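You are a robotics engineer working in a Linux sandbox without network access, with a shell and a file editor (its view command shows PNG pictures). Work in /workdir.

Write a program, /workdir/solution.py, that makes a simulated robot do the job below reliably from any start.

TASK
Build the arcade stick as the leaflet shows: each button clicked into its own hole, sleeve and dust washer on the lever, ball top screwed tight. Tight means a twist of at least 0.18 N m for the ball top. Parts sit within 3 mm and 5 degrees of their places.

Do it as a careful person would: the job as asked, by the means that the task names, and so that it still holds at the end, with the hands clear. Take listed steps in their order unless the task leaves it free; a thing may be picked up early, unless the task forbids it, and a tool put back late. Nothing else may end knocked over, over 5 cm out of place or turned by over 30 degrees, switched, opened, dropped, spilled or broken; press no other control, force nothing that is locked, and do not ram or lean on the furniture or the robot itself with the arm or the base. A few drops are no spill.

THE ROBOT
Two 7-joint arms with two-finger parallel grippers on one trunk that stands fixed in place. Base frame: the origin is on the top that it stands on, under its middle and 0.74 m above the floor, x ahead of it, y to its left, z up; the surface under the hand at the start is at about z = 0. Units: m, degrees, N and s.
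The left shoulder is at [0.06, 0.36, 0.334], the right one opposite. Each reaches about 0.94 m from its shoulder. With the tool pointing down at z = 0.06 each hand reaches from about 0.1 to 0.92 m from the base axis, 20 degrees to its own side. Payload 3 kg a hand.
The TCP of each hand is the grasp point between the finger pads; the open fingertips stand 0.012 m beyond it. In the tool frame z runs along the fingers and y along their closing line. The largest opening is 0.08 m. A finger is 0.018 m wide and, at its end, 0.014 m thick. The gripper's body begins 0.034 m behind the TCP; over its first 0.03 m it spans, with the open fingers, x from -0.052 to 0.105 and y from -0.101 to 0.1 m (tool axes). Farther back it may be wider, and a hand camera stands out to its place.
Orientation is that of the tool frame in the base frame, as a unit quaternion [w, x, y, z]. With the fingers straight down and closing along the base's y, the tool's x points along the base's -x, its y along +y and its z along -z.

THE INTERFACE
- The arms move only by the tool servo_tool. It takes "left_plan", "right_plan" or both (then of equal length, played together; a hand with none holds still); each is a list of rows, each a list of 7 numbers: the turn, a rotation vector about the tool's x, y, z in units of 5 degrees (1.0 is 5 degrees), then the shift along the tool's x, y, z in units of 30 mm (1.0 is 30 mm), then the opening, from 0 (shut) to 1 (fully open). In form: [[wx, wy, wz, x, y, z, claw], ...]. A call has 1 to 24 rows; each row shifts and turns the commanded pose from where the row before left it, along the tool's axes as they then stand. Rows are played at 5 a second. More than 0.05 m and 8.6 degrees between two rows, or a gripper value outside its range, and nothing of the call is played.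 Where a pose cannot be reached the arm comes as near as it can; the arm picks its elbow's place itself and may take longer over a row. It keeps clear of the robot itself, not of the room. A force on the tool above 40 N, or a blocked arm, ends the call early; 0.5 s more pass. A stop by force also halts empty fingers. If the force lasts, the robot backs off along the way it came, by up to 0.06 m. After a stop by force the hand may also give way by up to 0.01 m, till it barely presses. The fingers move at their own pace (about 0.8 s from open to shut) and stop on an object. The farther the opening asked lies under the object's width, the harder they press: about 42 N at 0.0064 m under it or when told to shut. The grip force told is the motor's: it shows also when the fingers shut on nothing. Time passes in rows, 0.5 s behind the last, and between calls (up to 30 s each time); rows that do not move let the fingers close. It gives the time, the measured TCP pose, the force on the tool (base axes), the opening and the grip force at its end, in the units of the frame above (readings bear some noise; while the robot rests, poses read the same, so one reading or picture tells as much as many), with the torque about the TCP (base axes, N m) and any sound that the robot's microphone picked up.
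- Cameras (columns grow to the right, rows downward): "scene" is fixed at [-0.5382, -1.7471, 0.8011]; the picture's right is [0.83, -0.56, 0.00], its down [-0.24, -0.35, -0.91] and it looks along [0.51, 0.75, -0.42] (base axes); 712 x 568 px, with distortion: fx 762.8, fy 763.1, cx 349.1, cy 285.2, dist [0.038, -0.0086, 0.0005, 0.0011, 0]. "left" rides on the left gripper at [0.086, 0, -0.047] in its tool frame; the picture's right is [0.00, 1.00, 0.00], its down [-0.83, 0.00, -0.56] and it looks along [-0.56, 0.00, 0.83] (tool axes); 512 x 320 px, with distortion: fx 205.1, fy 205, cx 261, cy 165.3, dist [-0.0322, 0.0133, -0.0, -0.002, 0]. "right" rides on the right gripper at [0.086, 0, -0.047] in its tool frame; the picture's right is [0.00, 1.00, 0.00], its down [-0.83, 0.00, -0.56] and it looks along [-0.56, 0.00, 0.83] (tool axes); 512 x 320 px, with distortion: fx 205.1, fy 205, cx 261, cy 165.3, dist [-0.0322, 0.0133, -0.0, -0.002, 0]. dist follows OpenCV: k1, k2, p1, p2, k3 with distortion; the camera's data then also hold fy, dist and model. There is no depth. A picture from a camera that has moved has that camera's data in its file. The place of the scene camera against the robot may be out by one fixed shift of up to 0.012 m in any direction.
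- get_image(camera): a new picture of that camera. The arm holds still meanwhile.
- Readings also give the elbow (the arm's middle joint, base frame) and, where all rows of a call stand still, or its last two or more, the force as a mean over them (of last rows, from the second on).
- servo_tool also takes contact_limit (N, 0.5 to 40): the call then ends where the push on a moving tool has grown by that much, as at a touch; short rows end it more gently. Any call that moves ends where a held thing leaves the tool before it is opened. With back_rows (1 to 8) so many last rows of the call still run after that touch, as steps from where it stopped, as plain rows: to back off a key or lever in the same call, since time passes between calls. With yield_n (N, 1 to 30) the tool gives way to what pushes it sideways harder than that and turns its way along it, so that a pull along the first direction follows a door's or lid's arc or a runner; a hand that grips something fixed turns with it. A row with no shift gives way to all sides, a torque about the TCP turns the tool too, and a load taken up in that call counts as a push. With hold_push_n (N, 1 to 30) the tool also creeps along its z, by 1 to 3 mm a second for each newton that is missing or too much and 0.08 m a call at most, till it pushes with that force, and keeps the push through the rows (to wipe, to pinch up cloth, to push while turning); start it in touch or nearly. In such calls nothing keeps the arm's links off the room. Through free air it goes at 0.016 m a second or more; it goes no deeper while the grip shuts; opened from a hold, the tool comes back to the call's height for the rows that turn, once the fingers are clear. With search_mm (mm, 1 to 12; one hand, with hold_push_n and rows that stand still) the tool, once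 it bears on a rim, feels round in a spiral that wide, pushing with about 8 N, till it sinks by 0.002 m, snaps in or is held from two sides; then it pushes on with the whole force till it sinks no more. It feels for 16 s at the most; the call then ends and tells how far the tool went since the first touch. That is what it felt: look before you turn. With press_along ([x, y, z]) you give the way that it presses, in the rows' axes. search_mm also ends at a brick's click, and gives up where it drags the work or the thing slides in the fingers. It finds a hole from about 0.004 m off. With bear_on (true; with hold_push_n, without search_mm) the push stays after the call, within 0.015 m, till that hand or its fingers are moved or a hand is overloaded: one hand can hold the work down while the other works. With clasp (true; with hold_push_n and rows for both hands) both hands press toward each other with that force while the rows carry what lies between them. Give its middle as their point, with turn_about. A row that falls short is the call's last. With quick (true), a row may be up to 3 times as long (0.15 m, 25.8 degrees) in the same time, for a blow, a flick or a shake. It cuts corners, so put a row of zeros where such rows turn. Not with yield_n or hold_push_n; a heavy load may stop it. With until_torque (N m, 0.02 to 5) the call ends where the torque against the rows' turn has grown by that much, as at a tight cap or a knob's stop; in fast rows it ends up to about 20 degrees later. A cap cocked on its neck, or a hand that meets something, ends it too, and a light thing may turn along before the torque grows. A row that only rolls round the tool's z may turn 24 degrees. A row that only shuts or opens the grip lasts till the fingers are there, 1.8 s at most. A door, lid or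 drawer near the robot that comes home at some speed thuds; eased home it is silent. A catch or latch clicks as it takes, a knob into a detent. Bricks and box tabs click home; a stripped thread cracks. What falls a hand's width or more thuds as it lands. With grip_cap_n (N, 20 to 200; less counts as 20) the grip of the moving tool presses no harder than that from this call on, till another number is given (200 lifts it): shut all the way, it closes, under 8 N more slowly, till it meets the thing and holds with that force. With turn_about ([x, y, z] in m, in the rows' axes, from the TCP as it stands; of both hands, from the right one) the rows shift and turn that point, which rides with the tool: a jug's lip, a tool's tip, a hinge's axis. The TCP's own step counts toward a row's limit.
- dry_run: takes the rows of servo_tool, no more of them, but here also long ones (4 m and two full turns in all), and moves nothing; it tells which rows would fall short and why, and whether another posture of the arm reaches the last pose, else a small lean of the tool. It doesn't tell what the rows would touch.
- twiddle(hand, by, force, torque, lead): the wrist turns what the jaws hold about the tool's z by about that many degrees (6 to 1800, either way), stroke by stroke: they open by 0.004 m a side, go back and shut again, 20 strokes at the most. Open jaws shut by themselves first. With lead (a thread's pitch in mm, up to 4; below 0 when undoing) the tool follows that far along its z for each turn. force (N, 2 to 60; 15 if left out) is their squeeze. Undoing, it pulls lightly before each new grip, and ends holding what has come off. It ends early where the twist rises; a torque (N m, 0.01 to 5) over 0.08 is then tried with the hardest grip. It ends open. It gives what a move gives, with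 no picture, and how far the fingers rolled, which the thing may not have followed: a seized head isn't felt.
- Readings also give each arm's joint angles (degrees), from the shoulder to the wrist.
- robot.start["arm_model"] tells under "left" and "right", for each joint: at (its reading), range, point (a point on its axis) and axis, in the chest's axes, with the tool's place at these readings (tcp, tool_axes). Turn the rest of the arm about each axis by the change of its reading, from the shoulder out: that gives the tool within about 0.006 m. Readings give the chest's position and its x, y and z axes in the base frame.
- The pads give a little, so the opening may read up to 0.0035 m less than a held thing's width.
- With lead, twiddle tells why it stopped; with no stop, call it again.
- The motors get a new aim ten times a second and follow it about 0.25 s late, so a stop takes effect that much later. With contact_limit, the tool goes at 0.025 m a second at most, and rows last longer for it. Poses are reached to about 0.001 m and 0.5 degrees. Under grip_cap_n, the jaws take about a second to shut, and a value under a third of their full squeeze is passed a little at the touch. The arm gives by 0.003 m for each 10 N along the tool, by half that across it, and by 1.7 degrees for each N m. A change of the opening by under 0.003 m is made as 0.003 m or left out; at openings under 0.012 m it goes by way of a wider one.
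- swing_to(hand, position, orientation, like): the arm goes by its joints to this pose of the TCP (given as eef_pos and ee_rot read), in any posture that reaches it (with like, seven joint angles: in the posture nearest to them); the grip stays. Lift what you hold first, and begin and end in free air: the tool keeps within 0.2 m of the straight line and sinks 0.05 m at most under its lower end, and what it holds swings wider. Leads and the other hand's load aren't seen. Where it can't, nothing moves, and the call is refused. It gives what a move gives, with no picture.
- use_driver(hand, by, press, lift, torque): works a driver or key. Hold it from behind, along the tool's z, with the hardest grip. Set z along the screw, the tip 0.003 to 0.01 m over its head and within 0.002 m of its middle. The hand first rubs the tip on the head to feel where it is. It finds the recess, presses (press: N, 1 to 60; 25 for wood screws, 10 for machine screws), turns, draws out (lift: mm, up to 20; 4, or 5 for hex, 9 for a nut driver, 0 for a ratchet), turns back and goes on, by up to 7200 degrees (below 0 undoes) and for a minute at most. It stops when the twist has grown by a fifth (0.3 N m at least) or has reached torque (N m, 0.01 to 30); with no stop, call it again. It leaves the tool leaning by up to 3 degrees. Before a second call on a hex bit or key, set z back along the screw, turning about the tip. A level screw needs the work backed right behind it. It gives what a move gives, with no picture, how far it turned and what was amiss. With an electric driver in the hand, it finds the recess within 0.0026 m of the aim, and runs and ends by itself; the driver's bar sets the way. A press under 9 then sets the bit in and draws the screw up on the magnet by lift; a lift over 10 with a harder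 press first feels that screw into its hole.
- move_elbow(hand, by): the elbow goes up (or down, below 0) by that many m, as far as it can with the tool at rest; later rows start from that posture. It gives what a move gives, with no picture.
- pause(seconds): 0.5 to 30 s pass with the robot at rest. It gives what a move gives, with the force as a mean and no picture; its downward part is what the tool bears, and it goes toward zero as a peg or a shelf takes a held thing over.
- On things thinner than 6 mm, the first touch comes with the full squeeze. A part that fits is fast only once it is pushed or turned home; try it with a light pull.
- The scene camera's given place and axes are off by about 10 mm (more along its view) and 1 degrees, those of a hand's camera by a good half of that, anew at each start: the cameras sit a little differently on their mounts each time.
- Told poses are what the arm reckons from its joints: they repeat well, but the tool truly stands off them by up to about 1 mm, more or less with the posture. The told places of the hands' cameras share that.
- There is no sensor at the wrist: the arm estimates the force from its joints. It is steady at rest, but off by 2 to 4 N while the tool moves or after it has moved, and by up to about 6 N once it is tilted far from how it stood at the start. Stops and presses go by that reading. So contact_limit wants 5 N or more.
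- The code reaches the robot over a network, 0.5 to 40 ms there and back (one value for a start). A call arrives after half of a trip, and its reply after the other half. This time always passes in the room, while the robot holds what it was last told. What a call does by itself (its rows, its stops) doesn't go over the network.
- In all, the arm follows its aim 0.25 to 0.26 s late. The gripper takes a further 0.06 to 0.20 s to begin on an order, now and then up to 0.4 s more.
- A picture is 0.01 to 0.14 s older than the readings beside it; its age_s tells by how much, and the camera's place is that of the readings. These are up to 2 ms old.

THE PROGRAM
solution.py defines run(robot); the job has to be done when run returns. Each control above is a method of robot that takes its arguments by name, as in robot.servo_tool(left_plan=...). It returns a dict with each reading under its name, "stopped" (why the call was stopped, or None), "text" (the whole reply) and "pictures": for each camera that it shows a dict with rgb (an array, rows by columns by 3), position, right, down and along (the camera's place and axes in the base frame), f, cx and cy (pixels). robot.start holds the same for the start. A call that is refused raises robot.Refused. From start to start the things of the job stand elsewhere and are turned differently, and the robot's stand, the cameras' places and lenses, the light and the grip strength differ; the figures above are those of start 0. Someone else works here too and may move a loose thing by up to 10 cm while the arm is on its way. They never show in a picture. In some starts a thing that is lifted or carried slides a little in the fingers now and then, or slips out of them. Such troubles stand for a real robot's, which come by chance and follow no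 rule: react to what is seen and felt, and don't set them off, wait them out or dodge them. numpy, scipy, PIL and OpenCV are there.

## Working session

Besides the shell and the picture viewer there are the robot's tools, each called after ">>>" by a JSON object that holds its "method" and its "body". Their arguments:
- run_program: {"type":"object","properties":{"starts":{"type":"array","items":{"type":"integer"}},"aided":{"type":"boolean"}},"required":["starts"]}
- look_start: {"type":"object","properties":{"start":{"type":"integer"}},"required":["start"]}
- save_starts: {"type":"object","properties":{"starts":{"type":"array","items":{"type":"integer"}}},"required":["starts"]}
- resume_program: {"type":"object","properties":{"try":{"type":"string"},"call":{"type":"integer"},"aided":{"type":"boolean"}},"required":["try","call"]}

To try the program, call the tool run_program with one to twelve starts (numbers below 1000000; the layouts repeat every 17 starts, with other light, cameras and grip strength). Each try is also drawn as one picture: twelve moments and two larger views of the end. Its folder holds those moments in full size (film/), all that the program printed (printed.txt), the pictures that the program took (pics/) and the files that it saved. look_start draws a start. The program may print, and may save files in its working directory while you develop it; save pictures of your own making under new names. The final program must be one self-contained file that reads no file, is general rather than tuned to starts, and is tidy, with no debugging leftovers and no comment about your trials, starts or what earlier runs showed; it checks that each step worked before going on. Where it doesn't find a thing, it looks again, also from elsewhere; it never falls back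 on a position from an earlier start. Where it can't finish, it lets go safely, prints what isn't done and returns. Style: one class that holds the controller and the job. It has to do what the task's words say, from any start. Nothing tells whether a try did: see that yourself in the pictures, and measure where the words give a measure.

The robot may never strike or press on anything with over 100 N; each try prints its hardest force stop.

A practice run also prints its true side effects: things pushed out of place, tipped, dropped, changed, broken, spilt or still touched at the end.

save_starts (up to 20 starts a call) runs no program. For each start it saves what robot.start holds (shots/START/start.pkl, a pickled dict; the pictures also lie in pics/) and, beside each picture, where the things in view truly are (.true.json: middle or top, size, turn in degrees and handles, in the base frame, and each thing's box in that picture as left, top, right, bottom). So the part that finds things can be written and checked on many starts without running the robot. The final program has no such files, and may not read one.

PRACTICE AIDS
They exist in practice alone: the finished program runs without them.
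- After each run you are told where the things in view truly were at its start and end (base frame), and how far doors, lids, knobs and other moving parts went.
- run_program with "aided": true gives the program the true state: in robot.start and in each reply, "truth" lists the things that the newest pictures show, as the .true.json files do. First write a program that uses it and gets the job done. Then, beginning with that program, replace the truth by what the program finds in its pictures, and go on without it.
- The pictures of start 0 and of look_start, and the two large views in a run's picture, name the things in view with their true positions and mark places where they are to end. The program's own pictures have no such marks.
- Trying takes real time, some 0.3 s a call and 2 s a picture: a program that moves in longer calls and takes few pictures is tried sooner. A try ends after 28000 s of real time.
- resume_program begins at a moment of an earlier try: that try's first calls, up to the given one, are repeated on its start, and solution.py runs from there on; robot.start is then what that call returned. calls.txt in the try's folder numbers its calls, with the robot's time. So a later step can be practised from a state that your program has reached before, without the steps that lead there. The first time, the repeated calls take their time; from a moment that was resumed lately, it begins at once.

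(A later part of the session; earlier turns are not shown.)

```bash
cd /workdir && cat src/0_head.py src/1_util.py src/2_arm.py src/3_move.py
```

```text
"""Builds the arcade stick: six buttons, then sleeve, dust washer and ball top.

Lengths are in m and angles in degrees. A pose is a 4 x 4 matrix in the base frame; the z axis
of a part's pose is its axis of symmetry and points to the end that is up in the finished stick.
"""
from functools import cache, partial
from itertools import product
from types import SimpleNamespace

import cv2
import numpy as np
from scipy.spatial.transform import Rotation

HANDS = ("left", "right")
OTHER = {"left": "right", "right": "left"}
UP = np.array([0.0, 0.0, 1.0])
FIXED = 1e-6

# The arm: (a, d, cos alpha, sin alpha) of each link, and how readings become joint angles.
LINKS = ((0, 0, 1, 0), (0, 0, 0, -1), (0, 0.316, 0, 1), (0.0825, 0, 0, 1),
         (-0.0825, 0.384, 0, -1), (0, 0, 0, 1), (0.088, 0, 0, 1))
WRIST_TO_TCP = 0.207
JOINT_SIGN = {"left": np.array([-1, 1, -1, -1, -1, -1, -1]),
              "right": np.array([1, 1, 1, -1, 1, -1, 1])}
JOINT_ZERO = np.array([0, 0, 0, 0, 0, 180, 180])
# The usual posture, and two with the wrist turned outward that reach close to the arm's own foot.
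SEEDS = np.array([(0.0, 10, 0, 125, 0, 45, 0), (12, 15, 0, 165, 140, 0, 0), (-12, 15, 0, 165, -140, 0, 0)])
PARKED = {"left": np.array([0.0, -35, 0, 120, 0, 95, 0]),
          "right": np.array([-30.0, -35, 0, 120, 0, 95, -30])}
# The posture in which the two hands face each other.
FACING = np.array([15.0, -24, 0, 142, 97, 77, -45])
OPENING, GAPE = 0.08, 0.013
GROOVE, FINGERTIP = 0.004, 0.012
PAD_EDGE = np.array([(0.00754, 0.01018, 0.01048), (0.00862, 0.00963, -0.00515), (-0.009, 0.00975, -0.00503)])
LENS = np.array([0.086, 0.0, -0.047])
LENS_TILT = 34.2

# Balls that cover the robot: (link, x, y, z, radius), or (x, y, z, radius) in the tool frame.
ARM_BALLS = np.array([
    (0, 0, 0, -.11, .058), (0, 0, 0, -.17, .058), (0, 0, -.03, 0, .058), (0, 0, -.075, 0, .058),
    (0, 0, -.035, -.06, .055), (1, 0, 0, .03, .058), (1, 0, 0, .075, .058),
    (1, 0, -.06, .035, .055), (1, 0, -.12, 0, .058), (1, 0, -.17, 0, .058),
    (2, 0, 0, -.1, .06), (2, .01, .01, -.06, .055), (2, .045, .03, -.03, .055),
    (2, .08, .06, 0, .055), (2, .08, .02, 0, .055), (3, 0, 0, .02, .055), (3, 0, 0, .06, .055),
    (3, -.04, .03, .03, .055), (3, -.08, .095, 0, .06), (3, -.08, .06, 0, .055),
    (4, 0, 0, -.22, .06), (4, 0, .04, -.17, .05), (4, 0, .075, -.13, .035),
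    (4, 0, .085, -.09, .035), (4, 0, .09, -.05, .035), (4, 0, .04, 0, .052),
    (4, 0, .08, 0, .052), (5, 0, 0, 0, .052), (5, .044, 0, 0, .05), (5, .088, -.01, 0, .05),
    (5, .088, .035, 0, .052), (6, 0, 0, .07, .048)])
COLUMN, FOREARM = slice(0, 10), slice(23, None)
HAND_BALLS = np.array(
    [(x, y, -.045, .011) for x in (-.011, .011) for y in np.linspace(-.094, .094, 16)]
    + [(0, y, -.078, .029) for y in np.linspace(-.078, .078, 7)]
    + [(0, y, -.125, .034) for y in (-.07, -.035, .035, .07)]
    + [(-.044, y, z, .014) for y in (-.009, .009) for z in (-.056, -.075)]
    + [(x, y, z, .011) for y in (-.007, .007)
       for x, z in ((.099, -.054), (.107, -.066), (.095, -.074), (.087, -.062), (.06, -.083))])
FINGER_BALLS = np.array(
    [(x, y, .0075, .005) for x in (-.0045, .0045) for y in (.0045, .0115)]
    + [(0, .008, -.002, .01), (0, .015, -.016, .011), (0, .017, -.028, .012)])

# The arms' feet and the mast between them: place, pitch, half sizes and rounding. They include
# the distance that the robot itself keeps from them.
STAND = [((0.06, y, 0), 0, (0.097, 0.097, 0.16), 0.097) for y in (-0.36, 0.36)] + [
    ((0.01, y, 0), 0, (0.142, 0.11, 0.07), 0.1) for y in (-0.36, 0.36)] + [
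    ((-0.03, 0, 0), 0, (0.06, 0.06, 0.11), 0.06), ((-0.05, 0, 0), 0, (0.095, 0.035, 0.118), 0.01),
    ((-0.01, 0, 0), -14, (0.035, 0.035, 1.3), 0.035)]
WALLS = np.array([0.72, 0.55])

# Half sizes of the leaflets, which lean back, and of the block with three pegs.
LEAFLET, LEAFLET_PITCH = np.array([0.1525, 0.21, 0.003]), -60
BLOCK = np.array([0.095, 0.03, 0.01])

# The case, in its own frame; its origin is the middle of the panel.
PANEL = 0.0524
CASE = np.array([0.14, 0.085, PANEL])
LEVER = (-0.078, 0.008)
LEVER_TOP = 0.088
HOLES = {"pink": (0.093, 0.031), "teal": (0.052, 0.034), "yellow": (0.012, 0.020),
         "blue": (0.087, -0.011), "orange": (0.046, -0.008), "white": (0.006, -0.022)}
RINGS = np.array([(*LEVER, 0.0297)] + [(*hole, 0.0181) for hole in HOLES.values()])

# The parts, about their origins.
#   outline: (radius, height) along the coloured surface; drums: (radius, from, to) of what covers it
#   foot, top: how far it reaches down and up; size: the radius of the blob that it makes
#   rests: (lean, height) for each way that it can lie; hold: the height at which it is gripped
#   totter: the lean from which it still settles upright; release: the opening that lets it go
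#   seat: its height over the panel once in place; entry: how far over that it meets hole or lever
#   caught: how far over the seat it is past all rims; drop: how far over the seat it is let go
#   proud: from how far over the seat it can be fastened
#   straddle, push: the opening and the forces with which the fingertips press it home
BUTTON = SimpleNamespace(
    outline=((0.012, -0.0258), (0.012, -0.0198), (0.013, -0.0198), (0.0147, -0.016),
             (0.0147, -0.0018), (0.01675, -0.0018), (0.01675, 0.0012), (0.0123, 0.0017),
             (0.0123, 0.0055), (0.008, 0.0068), (0, 0.0072)),
    drums=((0.01675, -0.0258, 0.0017), (0.0123, 0, 0.0072)),
    radius=0.01675, foot=0.0258, top=0.0072, size=0.017,
    rests=((0, 0.0258), (82, 0.0168), (180, 0.0072)), hold=0, totter=24, release=0.04,
    seat=0.0016, entry=0.024, caught=0.018, drop=0.009, proud=0.02, straddle=0, push=(18, 30))
SLEEVE = SimpleNamespace(
    outline=((0.00675, -0.015), (0.00675, 0.015)), drums=((0.00675, -0.015, 0.015),),
    radius=0.00675, foot=0.015, top=0.015, size=0.009,
    rests=((0, 0.015), (90, 0.00675)), hold=0.009, totter=16, release=0.024,
    seat=0.0106, entry=0.04, caught=0.02, drop=0.006, proud=0.007)
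WASHER = SimpleNamespace(
    outline=((0.019, -0.001), (0.019, 0.001)), drums=((0.019, -0.001, 0.001),),
    radius=0.019, foot=0.001, top=0.001, size=0.018,
    rests=((0, 0.001), (0, 0.013), (90, 0.019)), hold=0, totter=30, release=0.058,
    seat=0.001, entry=0.036, caught=0.02, drop=0.01, proud=0.03, straddle=0.02, push=(6,))
BALL = SimpleNamespace(
    outline=[(0.0172 * np.cos(a), 0.0172 * np.sin(a)) for a in np.linspace(-1.23, 1.5, 24)],
    drums=((0.0175, -0.0175, 0.0175),),
    radius=0.0175, foot=0.0165, top=0.0175, size=0.0175,
    rests=((0, 0.0165),), hold=0, totter=10, release=0.046,
    seat=0.0421, entry=0.011, caught=0.0085, drop=0.006, proud=0.008)
SHAPES = {**dict.fromkeys(HOLES, BUTTON), "sleeve": SLEEVE, "washer": WASHER, "ball": BALL}
# Hue, how far it may be off, and the saturation from which a colour counts.
COLOURS = {"pink": (336, 20, 0.12), "teal": (183, 22, 0.15), "yellow": (47, 10, 0.36),
           "blue": (221, 16, 0.2), "orange": (24, 10, 0.45), "sleeve": (2, 14, 0.16),
           "ball": (2, 12, 0.35), "case": (255, 28, 0.03), "block": (21, 10, 0.2)}

# Screwing: the turn of one stroke, the turn that the thread takes, and the twist that is tight.
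STROKE, THREAD, TIGHT = 200, 2200, 0.18
# Pads that slip round the ball top keep up at most this share of the twist at which they broke loose.
SLIPPING = 0.7
# Grasps: the tilts of the tool, and where else than mid-groove it may meet a part in a tight corner.
TILTS = (0, -6, 6, -12, 12, -18, 18, -26, 26, -34, 34, 42, 48, 54, 60)
CORNERS = np.array(list(product((-0.0065, 0.0065), (-0.02, 0, 0.02), (0.008,))))
# What it costs, as plans are rated, to set a part down and take it anew.
DETOUR = 4

def pose(place=(0, 0, 0), yaw=0.0, pitch=0.0):
    matrix = np.eye(4)
    matrix[:3, :3] = Rotation.from_euler("ZY", (yaw, pitch), degrees=True).as_matrix()
    matrix[:3, 3] = place
    return matrix


def hand_pose(place, yaw=0.0, tilt=0.0):
    """The tool pointing down; a positive tilt raises the camera's side."""
    return pose(place, yaw, 180 + tilt)


def bearing(vector):
    return np.degrees(np.arctan2(vector[1], vector[0]))


def facing(axis, place=(0, 0, 0)):
    """A pose whose z runs along the axis and whose y is level."""
    return pose(place, bearing(axis), lean(axis))


def lean(axis):
    """The angle between an axis and straight up."""
    return np.degrees(np.arctan2(length(axis[..., :2]), axis[..., 2]))


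def fallen(part):
    return lean(part[:3, 2]) > 15


def level(matrix, distance):
    """How much of a level shift by that distance can fall on each axis of a pose."""
    return distance * length(matrix[:2, :3].T)


def shifted(matrix, by):
    moved = np.array(matrix)
    moved[..., :3, 3] += by
    return moved


def nudged(matrix, by):
    """The pose shifted by by[:3] and turned in place by the rotation vector by[3:], in radians."""
    moved = shifted(matrix, by[:3])
    moved[:3, :3] = cv2.Rodrigues(np.array(by[3:], float))[0] @ matrix[:3, :3]
    return moved


def carry(matrix, points):
    return np.asarray(points) @ np.swapaxes(matrix[..., :3, :3], -1, -2) + (
        matrix[:3, 3] if matrix.ndim == 2 else matrix[..., None, :3, 3])


def length(vectors):
    return np.linalg.norm(vectors, axis=-1)


def unit(vectors):
    return vectors / np.maximum(length(vectors), 1e-12)[..., None]


def circle(count):
    angles = np.linspace(0, 2 * np.pi, count, endpoint=False)
    return np.stack([np.cos(angles), np.sin(angles), 0 * angles], -1)


def lattice(xs, ys, z):
    x, y = np.meshgrid(xs, ys, indexing="ij")
    return np.stack([x, y, np.full_like(x, z)], -1)


def ramp(values, start, end):
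    return np.clip((values - start) / (end - start), 0, 1)


def cramp(gaps):
    """What a narrow gap adds to the cost of a plan."""
    return np.where(gaps > 0.002, 6 * ramp(gaps, 0.025, 0) ** 2 + 10 * ramp(gaps, 0.007, 0) ** 2, np.inf)


def cheapest(plans):
    return min(plans, key=lambda plan: plan.cost)


@cache
def surface(name):
    """Points all over a part's coloured surface."""
    corners = np.array(SHAPES[name].outline)
    outline = np.concatenate([np.linspace(a, b, int(length(b - a) / 0.001) + 2)
                              for a, b in zip(corners, corners[1:])])
    return (outline[:, None, :1] * circle(72) + outline[:, None, 1:] * UP).reshape(-1, 3)


def between_pads(shape, tool, part):
    """A part's pose in the tool frame, once the pads have centred it and squared it up."""
    held = np.linalg.inv(tool) @ part
    axis = held[:3, 2] * (-1 if shape.top == shape.foot and held[2, 2] > 0 else 1)
    return held if abs(axis[1]) > 0.7 else pose(held[:3, 3] * [1, 0, 1], 0, bearing(axis[[2, 0]]))


def rolled(before, after):
    """The ball's pose, if it was left askew and has since rolled only as far as it takes to settle."""
    if before is None or not fallen(before):
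        return after
    shift = (after - before)[:3, 3]
    ball = nudged(before, [*shift, *np.cross(UP, shift) / BALL.radius])
    return ball if length(shift) < 0.015 and lean(ball[:3, 2]) > 22 else after


def blur(image, sigma):
    return cv2.GaussianBlur(np.asarray(image, np.float32), (0, 0), sigma)


def surroundings(image, radius):
    """For each pixel, the values of eight pixels on a circle round it, in rising order."""
    return np.sort([np.roll(image, offset, (0, 1)) for offset in (radius * circle(8)[:, :2]).round().astype(int)], 0)


def sample(image, pixels):
    pixels = np.clip(pixels, -9999, 9999).astype(np.float32)
    return cv2.remap(image, pixels, None, cv2.INTER_CUBIC, borderMode=cv2.BORDER_REPLICATE)


def likeness(hue, saturation, value, name):
    """For each pixel, from 0 to 1, how well it has the colour of the named thing."""
    if name in COLOURS:
        middle, spread, least = COLOURS[name]
        off = ((hue - middle + 180) % 360 - 180) / spread
        return np.clip(1 - off ** 4, 0, 1) * ramp(saturation, least, least + 0.14) * ramp(value, 0.1, 0.2)
    if name in ("wood", "desk"):
        wooden = (np.abs(hue - 36) < 12) & (saturation > 0.14) & (saturation < 0.55)
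        return (wooden if name == "wood" else saturation <= 0.14) * ramp(value, 0.6, 0.8)
    grey = ramp(saturation, 0.26, 0.14)
    return grey * (ramp(value, 0.3, 0.6) if name == "white" else ramp(value, 1.3, 0.9))


def project(view, points):
    """The pixels of points that are given in the camera's frame."""
    depth = np.maximum(points[..., 2], 0.3 * length(points))
    x, y = points[..., 0] / depth, points[..., 1] / depth
    k1, k2, p1, p2, k3 = view.distortion
    square = x * x + y * y
    gain = 1 + square * (k1 + square * (k2 + square * k3)) + 2 * (p1 * y + p2 * x)
    bent = np.stack([x * gain + p2 * square, y * gain + p1 * square], -1)
    return bent * np.diag(view.lens)[:2] + view.lens[:2, 2]


def prism(middle, halves, rounding=0.0):
    """An obstacle: a box with these half sizes about a pose, its edges along z rounded."""
    return np.r_[np.linalg.inv(middle)[:3].ravel(), halves, rounding].astype(np.float32)


def prism_distance(points, prisms):
    """The distance of each point from each prism, below 0 inside."""
    def joined(a, b):
        return np.where((a > 0) & (b > 0), np.sqrt(a * a + b * b), np.maximum(a, b))

    points, rows = np.asarray(points, np.float32), np.transpose(prisms)
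    x, y, z = (np.abs(points @ rows[4 * k:4 * k + 3] + rows[4 * k + 3]) - rows[12 + k]
               for k in range(3))
    return joined(joined(x + rows[15], y + rows[15]) - rows[15], z)



class ArcadeStickBuilder:
    """The controller and the job."""

    def __init__(self, robot):
        self.robot = robot
        self.readings = dict(robot.start)
        model = robot.start["arm_model"]
        self.limits = {hand: np.array(model[hand]["range"]).T for hand in HANDS}
        self.shoulder = {hand: np.add(model[hand]["point"][0], robot.start["chest position"])
                         for hand in HANDS}
        self.opening = {hand: OPENING for hand in HANDS}
        self.load = {hand: np.zeros((0, 4)) for hand in HANDS}
        self.mount = {hand: np.zeros(6) for hand in HANDS}
        self.white = {hand: np.ones(3) for hand in HANDS}
        self.random = np.random.default_rng(0)
        self.sounds = ""
        self.case = None
        self.parts = {}
        self.held = None
        self.placed = False
        self.mishaps = 0
        self.balked = 0
        self.turned = 0
        self.tried = []
        self.done = []
        self.leaflets = []
        self.block = []
        self.bare = np.zeros((0, 3))
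        self.stand = [prism(pose(place, 0, pitch), halves, rounding)
                      for place, pitch, halves, rounding in STAND]
        self.scenery = [prism(pose((0.8, 0, 0)), (0.8 - front, 2, height))
                        for front, height in ((0.1, 0.1), (0.4, 0.19), (0.45, 0.29))]

    # Kinematics and clearance

    def tool(self, hand):
        matrix = pose(self.readings[f"{hand}_eef_pos"])
        turn = Rotation.from_quat(self.readings[f"{hand}_ee_rot"], scalar_first=True)
< truncated lines 334-348 >
...ck([cos, -sin, 0 * one, a * one,
                          sin * ca, cos * ca, -sa * one, -d * sa * one,
                          sin * sa, cos * sa, ca * one, d * ca * one,
                          0 * one, 0 * one, 0 * one, one], -1).reshape(*angles.shape, 4, 4)
        chain = [shifted(steps[..., 0, :, :], self.shoulder[hand])]
        for link in range(1, 7):
            chain.append(chain[-1] @ steps[..., link, :, :])
        chain.append(shifted(chain[-1], WRIST_TO_TCP * chain[-1][..., :3, 2]))
        return np.stack(chain, -3)

    def strain(self, hand, joints):
        """How far each joint is from where it is at ease, from -1 to 1."""
        low, high = self.limits[hand]
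        strain = (2 * joints - low - high) / (high - low)
        outward = np.abs(joints[:, 4]) > 115
        strain[outward, 4] = (joints[outward, 4] - 145 * np.sign(joints[outward, 4])) / 40
        return strain

    def solve(self, hand, goals, joints, rounds=8):
        """Leads each posture to its goal; returns the postures and which of them got there."""
        low, high = self.limits[hand] + [[3, 3, 3, 32, 3, 3, 4], [-3, -3, -3, -1.5, -3, -3, -4]]
        for left in range(rounds, -1, -1):
            frames = self.frames(hand, joints)
            tool, axes = frames[:, 7], frames[:, :7, :3, 2] * JOINT_SIGN[hand][:, None]
            turn = np.cross(tool[:, :3, :3], goals[:, :3, :3], axis=1).sum(2) / 2
            error = np.concatenate([goals[:, :3, 3] - tool[:, :3, 3], 0.25 * turn], 1)
            if not left:
                aligned = (tool[:, :3, :3] * goals[:, :3, :3]).sum((1, 2)) > 2
                return joints, (length(error) < 4e-4) & aligned
            error *= 0.12 / np.maximum(length(error), 0.12)[:, None]
            levers = tool[:, None, :3, 3] - frames[:, :7, :3, 3]
            rates = np.concatenate([np.cross(axes, levers), 0.25 * axes], 2)
            freedom = np.clip(np.minimum(joints - low, high - joints) / 6, 0.02, 1)
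            strain = self.strain(hand, joints)
            ease = -(left > 7) * (0.12 * strain * [0.3, 0.3, 1, 0, 1, 0, 0.3] + 0.2 * strain ** 9)
            spread = rates * freedom[..., None]
            gram = np.swapaxes(rates, 1, 2) @ spread + 2e-5 * np.eye(6)
            rest = error - np.einsum("nj,njk->nk", ease, rates)
            step = ease + (spread @ np.linalg.solve(gram, rest[..., None]))[..., 0]
            step *= 0.5 / np.maximum(np.abs(step).max(1), 0.5)[:, None]
            joints = np.clip(joints + np.degrees(step), low, high)

    def postures(self, hand, goals):
        """Postures that reach the goals, and which goal each of them reaches."""
        wrists = goals[:, :3, 3] - WRIST_TO_TCP * goals[:, :3, 2] - self.shoulder[hand]
        seed, index = np.nonzero((SEEDS[:, 4:5] == 0) | (length(wrists[:, :2]) < 0.28))
        joints, goals = SEEDS[seed], goals[index]
        sign, middle = JOINT_SIGN[hand][0], self.limits[hand][:, 6].mean()
        joints[:, 0] += sign * bearing(wrists[index].T)
        rest = np.swapaxes(self.frames(hand, joints)[:, 7, :3, :3], 1, 2) @ goals[:, :3, :3]
        roll = bearing((rest[:, 0, 0] + rest[:, 1, 1], rest[:, 1, 0] - rest[:, 0, 1]))
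        joints[:, 6] = (sign * roll - middle + 180) % 360 - 180 + middle
        joints, reached = self.solve(hand, goals, joints, rounds=28)
        return joints[reached], index[reached]

    def balls(self, hand, joints, width, load):
        frames = self.frames(hand, joints)
        finger = FINGER_BALLS + [0, width / 2, 0, 0]
        on_tool = np.concatenate([HAND_BALLS, finger, finger * [1, -1, 1, 1], load])
        links = frames[:, ARM_BALLS[:, 0].astype(int)]
        arm = np.einsum("nbij,bj->nbi", links[..., :3, :3], ARM_BALLS[:, 1:4]) + links[..., :3, 3]
        centres = np.concatenate([arm, carry(frames[:, 7], on_tool[:, :3])], 1)
        return centres, np.concatenate([ARM_BALLS[:, 4], on_tool[:, 3]])

    def obstacles(self, but=None):
        things = self.scenery + self.block
        if self.case is not None:
            foot = shifted(self.case, -PANEL * UP)
            things += [prism(foot, CASE, 0.012),
                       prism(foot @ pose((*LEVER, 0)), (0.005, 0.005, LEVER_TOP), 0.005)]
        for name in self.parts.keys() - {but}:
            shape = SHAPES[name]
            part = self.seat(name) if name in self.done else self.parts[name]
            things += [prism(part @ pose((low + high) / 2 * UP), (radius, radius, (high - low) / 2), radius)
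                       for radius, low, high in shape.drums]
        return things

    def room(self, points, obstacles):
        """How far points are from the table, the walls, the robot's stand and the obstacles."""
        return np.minimum.reduce([prism_distance(points, self.stand + obstacles).min(-1),
                                  points[..., 2], (WALLS - points[..., :2]).min(-1)])

    def clearance(self, hand, joints, obstacles, width=None, load=None):
        """For each posture, the least gap between this arm and anything else or itself."""
        def between(a, radii_a, b, radii_b):
            squares = ((a * a).sum(2)[..., None] + (b * b).sum(2)[:, None]
                       - 2 * a @ np.swapaxes(b, 1, 2))
            return (np.sqrt(np.abs(squares)) - radii_a[:, None] - radii_b).min((1, 2))

        other = OTHER[hand]
        centres, radii = self.balls(hand, joints, self.width(hand) if width is None else width,
                                    self.load[hand] if load is None else load)
        posture = self.joints(other) if width is None else PARKED[other]
        far = self.balls(other, posture[None], self.width(other), self.load[other])
        room = self.room(centres[:, COLUMN.stop:], obstacles) - radii[COLUMN.stop:]
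        first_finger = len(ARM_BALLS) - COLUMN.stop + len(HAND_BALLS)
        room[:, first_finger:] *= 1 if width is None else 4
        return np.minimum.reduce([
            room.min(1), between(centres, radii, *far) - 0.042,
            between(centres[:, FOREARM], radii[FOREARM], centres[:, COLUMN], radii[COLUMN]) - 0.005])

    def rate(self, hand, ways, obstacles, width, load=None):
        """Rates ways, each a few poses in a row, by clearance and ease.

        Returns each way's cost (infinite where it can't be gone) and the posture at its first pose.
        """
        ways = np.asarray(ways)
        load = np.zeros((0, 4)) if load is None else load
        costs, starts = np.full(len(ways), np.inf), np.zeros((len(ways), 7))
        joints, index = self.postures(hand, ways[:, 0])
        first, gap, strain = joints, np.full(len(index), np.inf), np.zeros(len(index))
        for step in range(ways.shape[1]):
            if not len(index):
                return costs, starts
            before = joints
            joints, good = self.solve(hand, ways[index, step], joints, rounds=6 if step else 0)
            gap = np.minimum(gap, self.clearance(hand, joints, obstacles, width, load))
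            stretch = np.clip((60 - joints[:, 3]) / 20, 0, None)
            jump = np.abs(joints - before).max(1)
            strain = np.maximum(strain, (self.strain(hand, joints) ** 8).sum(1) + stretch
                                + (joints[:, 4] / 100) ** 2 + (jump / 30) ** 2)
            good &= np.isfinite(cramp(gap)) & (jump < 45)
            joints, index, first, gap, strain = (
                values[good] for values in (joints, index, first, gap, strain))
        cost = strain + cramp(gap)
        for k in np.argsort(-cost):
            costs[index[k]], starts[index[k]] = cost[k], first[k]
        return costs, starts

    def route(self, hand, goal):
        """Postures that lead to the goal by free, nearly straight swings."""
        start, obstacles = self.joints(hand), self.obstacles()
        ends = np.array([start, goal])
        end_gaps = self.clearance(hand, ends, obstacles) - 0.003

        def free(a, b):
            share = np.linspace(0, 1, int(length(b - a) / 4) + 3)[:, None]
            path = a + share * (b - a)
            tips = self.frames(hand, path)[:, 7, :3, 3]
            if (length(tips - tips[0] - share * (tips[-1] - tips[0])).max() > 0.16
                    or tips[:, 2].min() < tips[[0, -1], 2].min() - 0.03):
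                return False
            need = np.minimum((end_gaps + margin * length(path[:, None] - ends) / 75).min(1), margin)
            return all((self.clearance(hand, path[k::4], obstacles) > need[k::4]).all()
                       for k in (2, 0, 1, 3) if k < len(path))

        margin = 0.03
        if free(start, goal):
            return [goal]
        low, high = self.limits[hand]
        trees = [[[start]], [[goal]]]
        for attempt in range(1200):
            side, scatter = attempt % 2, min(attempt // 8 / 4, 1)
            margin = np.interp(attempt, (30, 200), (0.03, 0.008))
            branch = trees[side][self.random.integers(len(trees[side])) if scatter else -1]
            if attempt % 4 < 2 or scatter < 1:
                rise = self.random.normal(0.045 * (1 + scatter) * UP, 0.06 * scatter)
                raised = shifted(self.frames(hand, branch[-1][None])[:, 7], rise)
                via = self.solve(hand, raised, branch[-1][None], rounds=6)[0][0]
            else:
                via = branch[-1] + self.random.normal(0, 25, 7) * self.random.random()
            pull = 0.6 * scatter * self.random.random() * self.random.random(7)
            via = np.clip(via + pull * (ends[1 - side] - via), low + 2, high - 2)
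            if not free(branch[-1], via):
                continue
            trees[side].append(branch + [via])
            nearest = min(trees[1 - side], key=lambda nodes: length(nodes[-1] - via))
            if free(via, nearest[-1]):
                nodes = (branch + [via] + nearest[::-1])[::1 - 2 * side]
                kept = [0]
                while kept[-1] < len(nodes) - 1:
                    kept.append(next(k for k in range(len(nodes) - 1, kept[-1], -1)
                                     if k == kept[-1] + 1 or free(nodes[kept[-1]], nodes[k])))
                nodes = [nodes[k] for k in kept]
                for _, k in product(range(16 * (attempt > 8)), range(1, len(nodes) - 1)):
                    slack = (nodes[k - 1] + nodes[k + 1]) / 2 - nodes[k]
                    via = nodes[k] + slack * self.random.random(7) * self.random.random()
                    if free(nodes[k - 1], via) and free(via, nodes[k + 1]):
                        nodes[k] = via
                return nodes[1:]
        raise RuntimeError(f"the {hand} arm finds no way")

    # Motion

    def act(self, control, **arguments):
        reply = getattr(self.robot, control)(**arguments)
        self.readings.update(reply)
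        self.sounds += str(reply.get("heard", ""))
        if self.held is not None and "left the tool" in str(reply.get("stopped")):
            raise RuntimeError("it has slipped from the fingers")
        return reply

    def rows(self, hand, goals, pace, swivel):
        """Rows that lead the tool straight from pose to pose, by steps of at most that size."""
        rows, now = [], self.tool(hand)
        for goal in goals:
            turn = Rotation.from_matrix(now[:3, :3].T @ goal[:3, :3]).as_rotvec(degrees=True)
            shift = now[:3, :3].T @ (goal[:3, 3] - now[:3, 3])
            count = int(max(length(shift) / pace, length(turn) / swivel)) + 1
            for k in range(count):
                along = Rotation.from_rotvec(-turn * k / count, degrees=True).apply(shift)
                rows.append([*turn / count / 5, *along / count / 0.03, self.opening[hand] / OPENING])
            now = goal
        return np.array(rows)

    def glide(self, hand, *goals, pace=0.03, **options):
        return self.play(hand, self.rows(hand, goals, pace, 7), **options)

    def play(self, hand, rows, **options):
        """Plays any number of rows; returns why they stopped early, or None."""
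        rows = np.array(rows, float)
        rows[:, 6] = self.opening[hand] / OPENING
        for batch in np.array_split(rows, (len(rows) + 23) // 24):
            stopped = self.act("servo_tool", **{f"{hand}_plan": batch.tolist()}, **options)["stopped"]
            if stopped:
                return stopped
        return None

    def feel(self, hand, goal, force, pace=0.0015):
        """Goes slowly down to a goal, or until it touches; returns how far above the goal it is."""
        self.glide(hand, goal, pace=pace, contact_limit=force)
        return self.tool(hand)[2, 3] - goal[2, 3]

    def roll(self, hand, turn, **options):
        """Turns the tool about its own axis; returns the twist that it feels afterwards."""
        count = int(np.ceil(abs(turn) / 20))
        if self.play(hand, [[0, 0, turn / count / 5, 0, 0, 0, 0]] * count, **options):
            raise RuntimeError(f"the {hand} hand can't turn")
        return self.readings[f"{hand}_ft_torque"][2]

    def move(self, hand, *goals, pace=0.03, within=0.004):
        """Glides through free air and corrects until the tool is that near to the last goal."""
        stopped = self.glide(hand, *goals, pace=pace)
        for _ in range(3):
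            if not stopped and length((self.tool(hand) - goals[-1])[:3, 3]) > within:
                stopped = self.glide(hand, goals[-1], pace=pace)
        self.check_arrival(hand, goals[-1], stopped)

    def check_arrival(self, hand, goal, stopped):
        if stopped or length((self.tool(hand) - goal)[:3, 3]) > 0.01:
            raise RuntimeError(f"the {hand} arm was held up: {stopped or 'out of reach'}")

    def grip(self, hand, opening):
        self.opening[hand] = opening
        self.play(hand, np.zeros((2, 7)))

    def swing(self, hand, goal):
        """Takes the arm to a posture, round whatever is in the way."""
        if np.abs(goal - self.joints(hand)).max() > 1:
            for joints in self.route(hand, goal):
                self.leg(hand, joints)

    def leg(self, hand, goal, halvings=3):
        """One straight swing. Close to the robot's body, where that is refused, the tool glides."""
        path = np.linspace(self.joints(hand), goal, 7)
        tools = self.frames(hand, path)[1:, 7]
        turn = Rotation.from_matrix(tools[-1, :3, :3]).as_quat(scalar_first=True)
        try:
            stopped = self.act("swing_to", hand=hand, position=tools[-1, :3, 3].tolist(),
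                               orientation=turn.tolist(), like=goal.tolist())["stopped"]
        except self.robot.Refused:
            if halvings and np.abs(goal - path[0])[:6].max() > 30:
                self.leg(hand, path[3], halvings - 1)
                self.leg(hand, goal, halvings - 1)
                return
            stopped = self.glide(hand, *tools)
        self.check_arrival(hand, tools[-1], stopped)

    def parked(self, hand):
        return np.abs(PARKED[hand] - self.joints(hand)).max() < 10

    def park(self, hand):
        if not self.parked(hand):
            self.swing(hand, PARKED[hand])
```

```bash
cd /workdir && cat src/9_job.py
```

```text
    # Planning

    def seat(self, name):
        """A part's pose in the finished stick."""
        return self.case @ pose((*HOLES.get(name, LEVER), SHAPES[name].seat))

    def choose(self, hand, ways, name, opening, extra=0):
        """The plan for the best of these ways; those near a way that has failed are shunned."""
        ways, obstacles = np.array(ways), self.obstacles(but=name)
        extra = extra + np.zeros(len(ways))
        for tried in self.tried:
            apart = length(((ways[:, -1] - tried.way[-1]) * [1.5, 1.5, 4, 60]).reshape(-1, 16))
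            extra += max(tried.cost, 6) * np.exp(-apart ** 2) * (tried.hand == hand)
        gaps = self.room(carry(ways[:, -1], HAND_BALLS[:, :3]), obstacles) - HAND_BALLS[:, 3]
        least = extra + cramp(gaps.min(1))
        likely = np.argsort(least)[:np.clip(np.isfinite(least).sum(), 1, 150)]
        costs, joints = self.rate(hand, ways[likely], obstacles, opening)
        costs += extra[likely] + length(joints - self.joints(hand)) / 400
        best = costs.argmin()
        return SimpleNamespace(hand=hand, cost=costs[best], way=ways[likely[best]], joints=joints[best],
                               opening=opening)

    def plan_grasp(self, hand, name, yaws, tilts, grip):
        """The best way down to a loose part, to meet it with that point of the tool."""
        shape, part = SHAPES[name], self.parts[name]
        target, axis = carry(part, shape.hold * UP), part[:3, 2]
        tools = np.array([hand_pose(target, bearing(axis) + yaw, tilt) @ pose(-grip)
                          for yaw, tilt in product(yaws, tilts)])
        skew = tools[:, :3, 1] @ axis
        tools[:, :3, 3] += tools[:, :3, 1] * skew[:, None] * ((shape.top - shape.foot) / 2 - shape.hold)
        lowest = carry(tools, [(-0.009, 0, FINGERTIP), (0.009, 0, FINGERTIP)])[..., 2].min(1)
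        tools[:, 2, 3] += np.maximum(self.support(part[:3, 3]) + 0.002 - lowest, 0)
        lifted = shifted(tools, 0.025 * UP)
        ways = np.stack([lifted @ pose(-0.025 * UP), lifted, tools], 1)
        opening = 2 * (shape.radius + abs(grip[1])) + GAPE
        extra = lean(-tools[:, :3, 2]) / 30 + 150 * length(grip[:2]) + 4 * self.blocked(ways[:, 0], target, name)
        if fallen(part):
            # Best is a hold square across it, from which the tool can tilt far enough to stand it up.
            opening = max(opening, np.hypot(2 * shape.radius, shape.top + shape.foot) + GAPE / 2)
            extra += (lean(carry(hand_pose((0, 0, 0), 0, np.mean(TILTS)), axis @ tools[:, :3, :3])) / 3
                      + 10 * np.abs(np.sin(2 * np.arcsin(skew.clip(-1, 1)))))
        return self.choose(hand, ways, name, min(opening, OPENING), extra)

    def plan_insertion(self, hand, name, held=None):
        """The best way to bring a part to its seat that is held like this, or squarely."""
        shape = SHAPES[name]
        held = pose((GROOVE + shape.hold) * UP, 0, 180) if held is None else held
        ways = [[self.seat(name) @ pose(rise * UP, yaw) @ np.linalg.inv(held)
                 for rise in (shape.entry + 0.02, shape.drop)] for yaw in range(0, 360, 10)]
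        slant = lean(-held[:3, 2])
        if name == "ball":
            ways = [way + [way[-1] @ pose(yaw=turn) for turn in range(25, STROKE + 1, 25)] for way in ways]
            return self.choose(hand, ways, name, shape.release, 0 if slant < 3 else np.inf)
        ways += [[above, shifted(below, rise * UP)] for rise in (0.004, 0.008) for above, below in ways]
        return self.choose(hand, ways, name, shape.release, slant / 10 + np.repeat((0, 1.5, 5), 36))

    def free_spots(self, name):
        """A dozen bare places on the table, as roomy and handy as may be, and what each costs."""
        reach = length((self.bare[:, None] - list(self.shoulder.values()))[..., :2])
        room = prism_distance(self.bare + 0.02 * UP, self.stand + self.obstacles(but=name)).min(1)
        costs = ((((reach - 0.5) / 0.25) ** 4).sum(1) + 8 * ramp(room, 0.09, 0.02) ** 2
                 + 5 * ramp(prism_distance(self.bare, self.stand).min(1), 0.2, 0.1))
        chosen = []
        for spot in np.argsort(costs):
            if len(chosen) < 12 and (length(self.bare[chosen] - self.bare[spot]) > 0.05).all():
                chosen.append(spot)
        if not chosen:
            raise RuntimeError("there is no free spot on the table")
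        return self.bare[chosen], costs[chosen]

    def plan_staging(self, name):
        """The best way to stand the held part on a free spot, or else to lay it ready for that."""
        def ways(tilt, height):
            return [[hand_pose(spot + (height + rise) * UP, yaw, tilt) for rise in (0.05, 0)]
                    for spot, yaw in product(spots, range(0, 360, 30))]

        shape, held, plans = SHAPES[name], self.held.part, []
        spots, costs = self.free_spots(name)
        onward = np.min([self.rate(hand, ways(42, 0.02), self.obstacles(but=name), shape.release)[0]
                         for hand in HANDS], 0).clip(0, 3 * DETOUR).reshape(len(spots), -1)
        for tilt in TILTS + (-bearing(-held[[2, 0], 2]),):
            part = hand_pose((0, 0, 0), 0, tilt) @ held
            slant = lean(part[:3, 2])
            topple = min(abs(slant - rest) for rest, _ in shape.rests)
            extra = (costs[:, None] + np.interp(slant + topple, (0, 140, 180), (0, 17, 50))
                     + 2 * DETOUR * (topple > shape.totter)
                     + np.roll(onward, -round(bearing(part[:3, 2]) / 30), 1) * (slant > shape.totter))
            height = max(-carry(part, surface(name))[:, 2].min(), FINGERTIP + 0.004)
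            plans.append(self.choose(self.held.hand, ways(tilt, height), name, shape.release, extra.ravel()))
        return cheapest(plans)

    def plan_taking(self, name):
        """The grasp from which a part gets most easily to its seat."""
        easiest = cheapest(self.plan_insertion(hand, name) for hand in HANDS).cost
        plans, part = [], self.parts[name]
        for tilt in TILTS:
            for hand in HANDS:
                plan = self.plan_grasp(hand, name, range(0, 360, 5), [tilt], GROOVE * UP)
                onward = np.inf
                if np.isfinite(plan.cost) and not fallen(part):
                    held = between_pads(SHAPES[name], plan.way[-1], part)
                    onward = self.plan_insertion(hand, name, held).cost
                plan.rough = onward >= easiest + DETOUR
                plan.cost += DETOUR if plan.rough else onward - easiest
                plans.append(plan)
            if cheapest(plans).cost < min(abs(tilt) / 8 + 1, DETOUR):
                break
        if cheapest(plans).cost > 2.5 * DETOUR:
            for hand, grip in product(HANDS, CORNERS):
                plan = self.plan_grasp(hand, name, range(0, 360, 4), TILTS + (-9, 9), grip)
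                plan.rough, plan.cost = True, plan.cost + (1 + 2 * fallen(part)) * DETOUR
                plans.append(plan)
        return cheapest(plans)

    # Handling a part

    def approach(self, plan):
        """Brings the tool to the start of a plan's way and checks that it can go on from there."""
        if not np.isfinite(plan.cost):
            raise RuntimeError("no arm can get there")
        self.tried.append(plan)
        if self.held is None:
            self.grip(plan.hand, plan.opening)
        self.park(OTHER[plan.hand])
        self.swing(plan.hand, plan.joints)
        rows = self.rows(plan.hand, plan.way[1:], 1, 90)
        if f"{plan.hand} hand would fall short" in self.act("dry_run", **{f"{plan.hand}_plan": rows.tolist()}):
            raise RuntimeError(f"the {plan.hand} arm would fall short")

    def take(self, name, rough=False):
        """Picks a loose part up."""
        plan = self.plan_taking(name)
        hand, expected = plan.hand, self.parts[name]
        self.approach(plan)
        part, met = self.fit_part(name, [self.picture(hand)], expected, level(expected, 0.002))
        if met[0] < 0.3 and not rough:
            self.tried.pop()
            raise RuntimeError("it isn't where it was")
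        above, lifted, grasp = shifted(plan.way, (part - expected)[:3, 3] * [1, 1, 0])
        self.parts[name] = part
        if self.glide(hand, lifted, grasp, pace=0.004, contact_limit=9):
            raise RuntimeError("the fingers met something on their way down")
        self.move(hand, grasp, within=0.001)
        if part[2, 3] - self.support(part[:3, 3]) < 0.005:
            self.feel(hand, shifted(grasp, -0.006 * UP), 5, pace=0.0006)
        self.grip(hand, 0)
        if not self.holds(hand):
            self.grip(hand, plan.opening)
            raise RuntimeError("the fingers didn't close on it")
        self.hold(hand, name, self.parts.pop(name), rough or plan.rough)
        self.tried.pop()
        if not self.support(part[:3, 3], 0.03):
            self.bare = np.r_[self.bare, [part[:3, 3] * [1, 1, 0]]]
        if self.glide(hand, lifted, above, pace=0.005, contact_limit=12):
            raise RuntimeError("it doesn't come up")

    def holds(self, hand):
        return self.width(hand) > 0.001

    def hold(self, hand, name, part, rough):
        """Notes how a part lies in a hand; a rough hold is good only for setting it down."""
        shape = SHAPES[name]
        part = between_pads(shape, self.tool(hand), part)
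        rough |= not -0.005 < self.width(hand) - 2 * shape.radius < 0.001
        self.held = SimpleNamespace(hand=hand, name=name, part=part, rough=rough)
        self.load[hand] = np.array([(*carry(part, height * UP), shape.radius)
                                    for height in (0, shape.radius - shape.foot)])

    def check_hold(self, name, view):
        """Follows a part that has slid in the fingers; returns whether it has stayed put."""
        expected = view.tool @ self.held.part
        fits = [self.fit_part(name, [view], shifted(expected, slide * self.eye(view)[:3, 1]),
                              [0.002, 0.001, 0.002], (8, 4, 2.5)) for slide in np.linspace(-0.008, 0.008, 5)]
        part, met = max(fits, key=lambda fit: fit[1][0] - 8 * length((fit[0] - expected)[:3, 3]))
        before, after = (self.pixels(view, carry(either, surface(name))) for either in (expected, part))
        if met[0] > 0.35 and length(after - before).mean() < 4:
            return True
        self.hold(view.hand, name, part, rough=name != "washer" or met[0] < 0.35)
        return False

    def check_case(self, view):
        """Follows the case; where it has been moved, the step has to begin anew."""
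        case = self.fit_case(view, self.case, 0.002, (6, 3, 2, 1.5))
        if case is None:
            self.tried.clear()
            self.find_case()
            raise RuntimeError("the case isn't where it was")
        self.case = case

    def check_seat(self, name, view):
        """Checks that a picture shows a part in its place."""
        part, met = self.fit_part(name, [view], self.seat(name), [0.001, 0.001, 0.002])
        if met[0] < 0.3 or length((part - self.seat(name))[:3, 3]) > 0.004:
            self.placed = False
            raise RuntimeError("it isn't seen in its place")

    def release(self, name):
        hand = self.held.hand
        part = self.tool(hand) @ self.held.part
        self.held, self.load[hand] = None, np.zeros((0, 4))
        self.parts[name] = shifted(part, (self.support(part[:3, 3]) + SHAPES[name].foot - part[2, 3]) * UP)
        self.grip(hand, max(SHAPES[name].release, self.width(hand) + 0.006))
        self.move(hand, shifted(self.tool(hand), 0.04 * UP), pace=0.01)

    def set_down(self, name):
        """Stands the held part on a free spot, to be taken anew from there."""
        plan = self.plan_staging(name)
        self.approach(plan)
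        early = self.feel(plan.hand, shifted(plan.way[-1], 0.008 * UP), 7, pace=0.004)
        if early > 0.01:
            self.bare = self.bare[length((self.bare - plan.way[-1, :3, 3])[:, :2]) > 0.06]
            raise RuntimeError("something lies on the spot")
        if early < 0.002:
            self.feel(plan.hand, shifted(plan.way[-1], -0.008 * UP), 5, pace=0.0008)
        self.release(name)

    def insert(self, name):
        """Lowers the held part into its hole or onto the lever, and lets go of it there."""
        hand, shape = self.held.hand, SHAPES[name]
        plan = self.plan_insertion(hand, name, self.held.part)
        if plan.cost >= cheapest(self.plan_insertion(side, name) for side in HANDS).cost + 2 * DETOUR:
            self.held.rough = True
            return
        drop = ((plan.way[1] @ self.held.part) - self.seat(name))[2, 3]
        self.approach(plan)
        view = self.picture(hand)
        self.check_case(view)
        if not self.check_hold(name, view):
            self.tried.pop()
            return
        seated = shifted(plan.way[0], (self.seat(name) - plan.way[0] @ self.held.part)[:3, 3])
        self.held.rough = True
        if not self.lower(name, seated, drop):
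            raise RuntimeError("it doesn't go in")
        if name == "ball":
            self.start_thread(hand)
        self.tried.pop()
        self.placed = True
        self.release(name)

    def lower(self, name, seated, drop):
        """Feels the held part's way down; where it meets a rim, it is also tried farther along the pads."""
        hand, shape = self.held.hand, SHAPES[name]
        for side in (0, 1, -1):
            aim = shifted(seated, side * 0.004 * unit(np.cross(seated[:3, 1], UP)))
            self.move(hand, shifted(self.tool(hand), 0.003 * abs(side) * UP),
                      shifted(aim, (shape.entry + 0.004) * UP), pace=0.006, within=0.0008)
            short = self.feel(hand, shifted(aim, drop * UP), 7)
            if drop + short > shape.caught and name not in HOLES:
                self.play(hand, np.zeros((3, 7)), hold_push_n=6, search_mm=4, press_along=(-aim[2, :3]).tolist())
            if self.tool(hand)[2, 3] - aim[2, 3] < shape.caught:
                return True
        return False

    def start_thread(self, hand):
        """Gives the ball top its first turn and tries with a light pull whether it has caught."""
        self.roll(hand, STROKE, hold_push_n=5)
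        height, push = self.tool(hand)[2, 3], self.readings[f"{hand}_ft_force"][2]
        for count in (4, 1, 1, 1):
            self.play(hand, [[0, 0, 0, 0, 0, -0.04, 0]] * count)
            if self.tool(hand)[2, 3] - height > 0.0025:
                raise RuntimeError("the thread hasn't caught")
            if push - self.readings[f"{hand}_ft_force"][2] > 9.5:
                break
        self.turned = STROKE

    # Fastening a part

    def hover(self, name, plan):
        """Brings the empty hand over a part in the case; returns the plan's way as the case is now."""
        planned = self.seat(name)
        self.approach(plan)
        self.check_case(self.picture(plan.hand))
        self.parts[name] = self.seat(name)
        return shifted(plan.way, (self.seat(name) - planned)[:3, 3])

    def press(self, name):
        """Pushes a part home with the fingertips: a button until it clicks, the washer until it is flat."""
        shape = SHAPES[name]
        top = carry(self.seat(name), shape.top * UP)
        options = list(product(range(0, 360, 15), (0, 12, -12, 24) if name in HOLES else (0,)))
        ways = [[hand_pose(top + rise * UP, yaw, tilt) @ pose(-FINGERTIP * UP) for rise in (0.045, 0)]
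                for yaw, tilt in options]
        plan = cheapest(self.choose(hand, ways, name, shape.straddle,
                                    np.abs(options)[:, 1] / 8 + self.parked(hand)) for hand in HANDS)
        hand, (above, goal) = plan.hand, self.hover(name, plan)
        self.feel(hand, shifted(goal, 0.005 * UP), 7, pace=0.004)
        for force in shape.push:
            proud = self.feel(hand, shifted(goal, -0.012 * UP), force, pace=0.001) - 0.012
            if "snap" in self.sounds or abs(proud) > 0.007:
                break
        self.move(hand, above, pace=0.01)
        if "snap" in self.sounds:
            return
        if proud > 0.002:
            self.balked += 1
            if self.balked % 2 == 0:
                self.placed, self.parts[name] = False, shifted(self.seat(name), (proud - 0.002) * UP)
                self.take(name, rough=True)
            raise RuntimeError("it sits askew and doesn't go down")
        if proud < -0.001:
            self.check_seat(name, self.picture(hand))

    def screw(self, name):
        """Turns the ball top, stroke by stroke, until it withstands more than the twist that is tight."""
        plan = cheapest(self.plan_insertion(hand, name) for hand in HANDS)
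        hand, (above, start, *_) = plan.hand, self.hover(name, plan)
        if self.feel(hand, start, 9, pace=0.004) > 0.003:
            raise RuntimeError("the fingers met something on their way down")
        idle, twist = [], 0
        while self.turned < 2 * THREAD:
            steps = 10 if self.turned >= THREAD else 1
            self.grip(hand, 0)
            if abs(self.width(hand) - 2 * BALL.radius) > 0.005:
                self.placed = False
                self.grip(hand, BALL.release)
                raise RuntimeError("it has left the lever")
            twists = [self.roll(hand, STROKE / steps) for _ in range(steps)]
            self.turned += STROKE
            self.grip(hand, BALL.release)
            idle += [self.roll(hand, -STROKE / steps) for _ in range(steps)]
            if steps > 1:
                twist = (twist + (np.mean(twists) - np.mean(idle)) / SLIPPING) / 2
            if twist > 1.1 * TIGHT:
                self.move(hand, shifted(above, 0.01 * UP), pace=0.01)
                self.check_seat(name, self.picture(hand))
                print(f"The ball top withstands a twist of at least {twist:.2f} N m.")
                return
            self.move(hand, shifted(start, -BALL.drop * min(self.turned / THREAD, 1) * UP))
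        raise RuntimeError("it doesn't get tight")

    # The job

    def advance(self, name):
        """Does the next thing that a part needs; returns whether it is fast in its place now."""
        if self.placed:
            if name == "ball":
                self.screw(name)
            elif name == "sleeve":
                place = self.seat(name)[:3, 3]
                view = self.look(self.hand_for(place), place, 0.18, 0, 0, name)
                self.check_case(view)
                self.check_seat(name, view)
            else:
                self.press(name)
            return True
        if self.held is None:
            self.locate(name)
            offset = (self.parts[name] - self.seat(name))[:3, 3]
            self.placed = length(offset[:2]) < 0.005 and offset[2] < SHAPES[name].proud
            if not self.placed:
                self.take(name)
        elif self.held.rough:
            if name == "ball" and self.tried:
                self.inspect_ball()
            self.set_down(name)
        else:
            self.insert(name)
        return False

    def back_off(self):
        """After a mishap: takes the hands up from the work, and lets go where a part is stuck or lost."""
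        stuck = {hand: self.glide(hand, shifted(self.tool(hand), 0.035 * UP), pace=0.004, contact_limit=14)
                 for hand in HANDS if self.tool(hand)[2, 3] < 0.12}
        if self.held is not None:
            self.act("pause", seconds=1)
            if stuck.get(self.held.hand) or not self.holds(self.held.hand):
                self.release(self.held.name)
        if self.mishaps % 3 == 0:
            self.find_case()

    def withdraw(self):
        """Puts down what is still held and takes the hands clear of the work."""
        if self.held is not None:
            self.set_down(self.held.name)
        for hand in sorted(HANDS, key=lambda hand: -self.tool(hand)[2, 3]):
            self.park(hand)
        return True

    def persist(self, label, step):
        """Repeats a step until it is through, backing off after mishaps; returns whether it got there."""
        self.tried, self.sounds, self.placed = [], "", False
        self.mishaps = self.balked = handled = 0
        for _ in range(60):
            try:
                if handled < self.mishaps:
                    handled = self.mishaps
                    self.back_off()
                if step():
                    return True
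            except (RuntimeError, self.robot.Refused) as trouble:
                print(f"{label}: {trouble}")
                self.mishaps += 1
                if self.mishaps == 14:
                    break
        return False

    def build(self):
        if self.persist("survey", self.survey):
            for name in SHAPES:
                if not self.persist(name, partial(self.advance, name)):
                    break
                self.done.append(name)
        self.persist("withdrawing", self.withdraw)
        missing = [name for name in SHAPES if name not in self.done]
        print(f"Not fitted: {', '.join(missing)}." if missing else "The arcade stick is built.")


def run(robot):
    ArcadeStickBuilder(robot).build()
```

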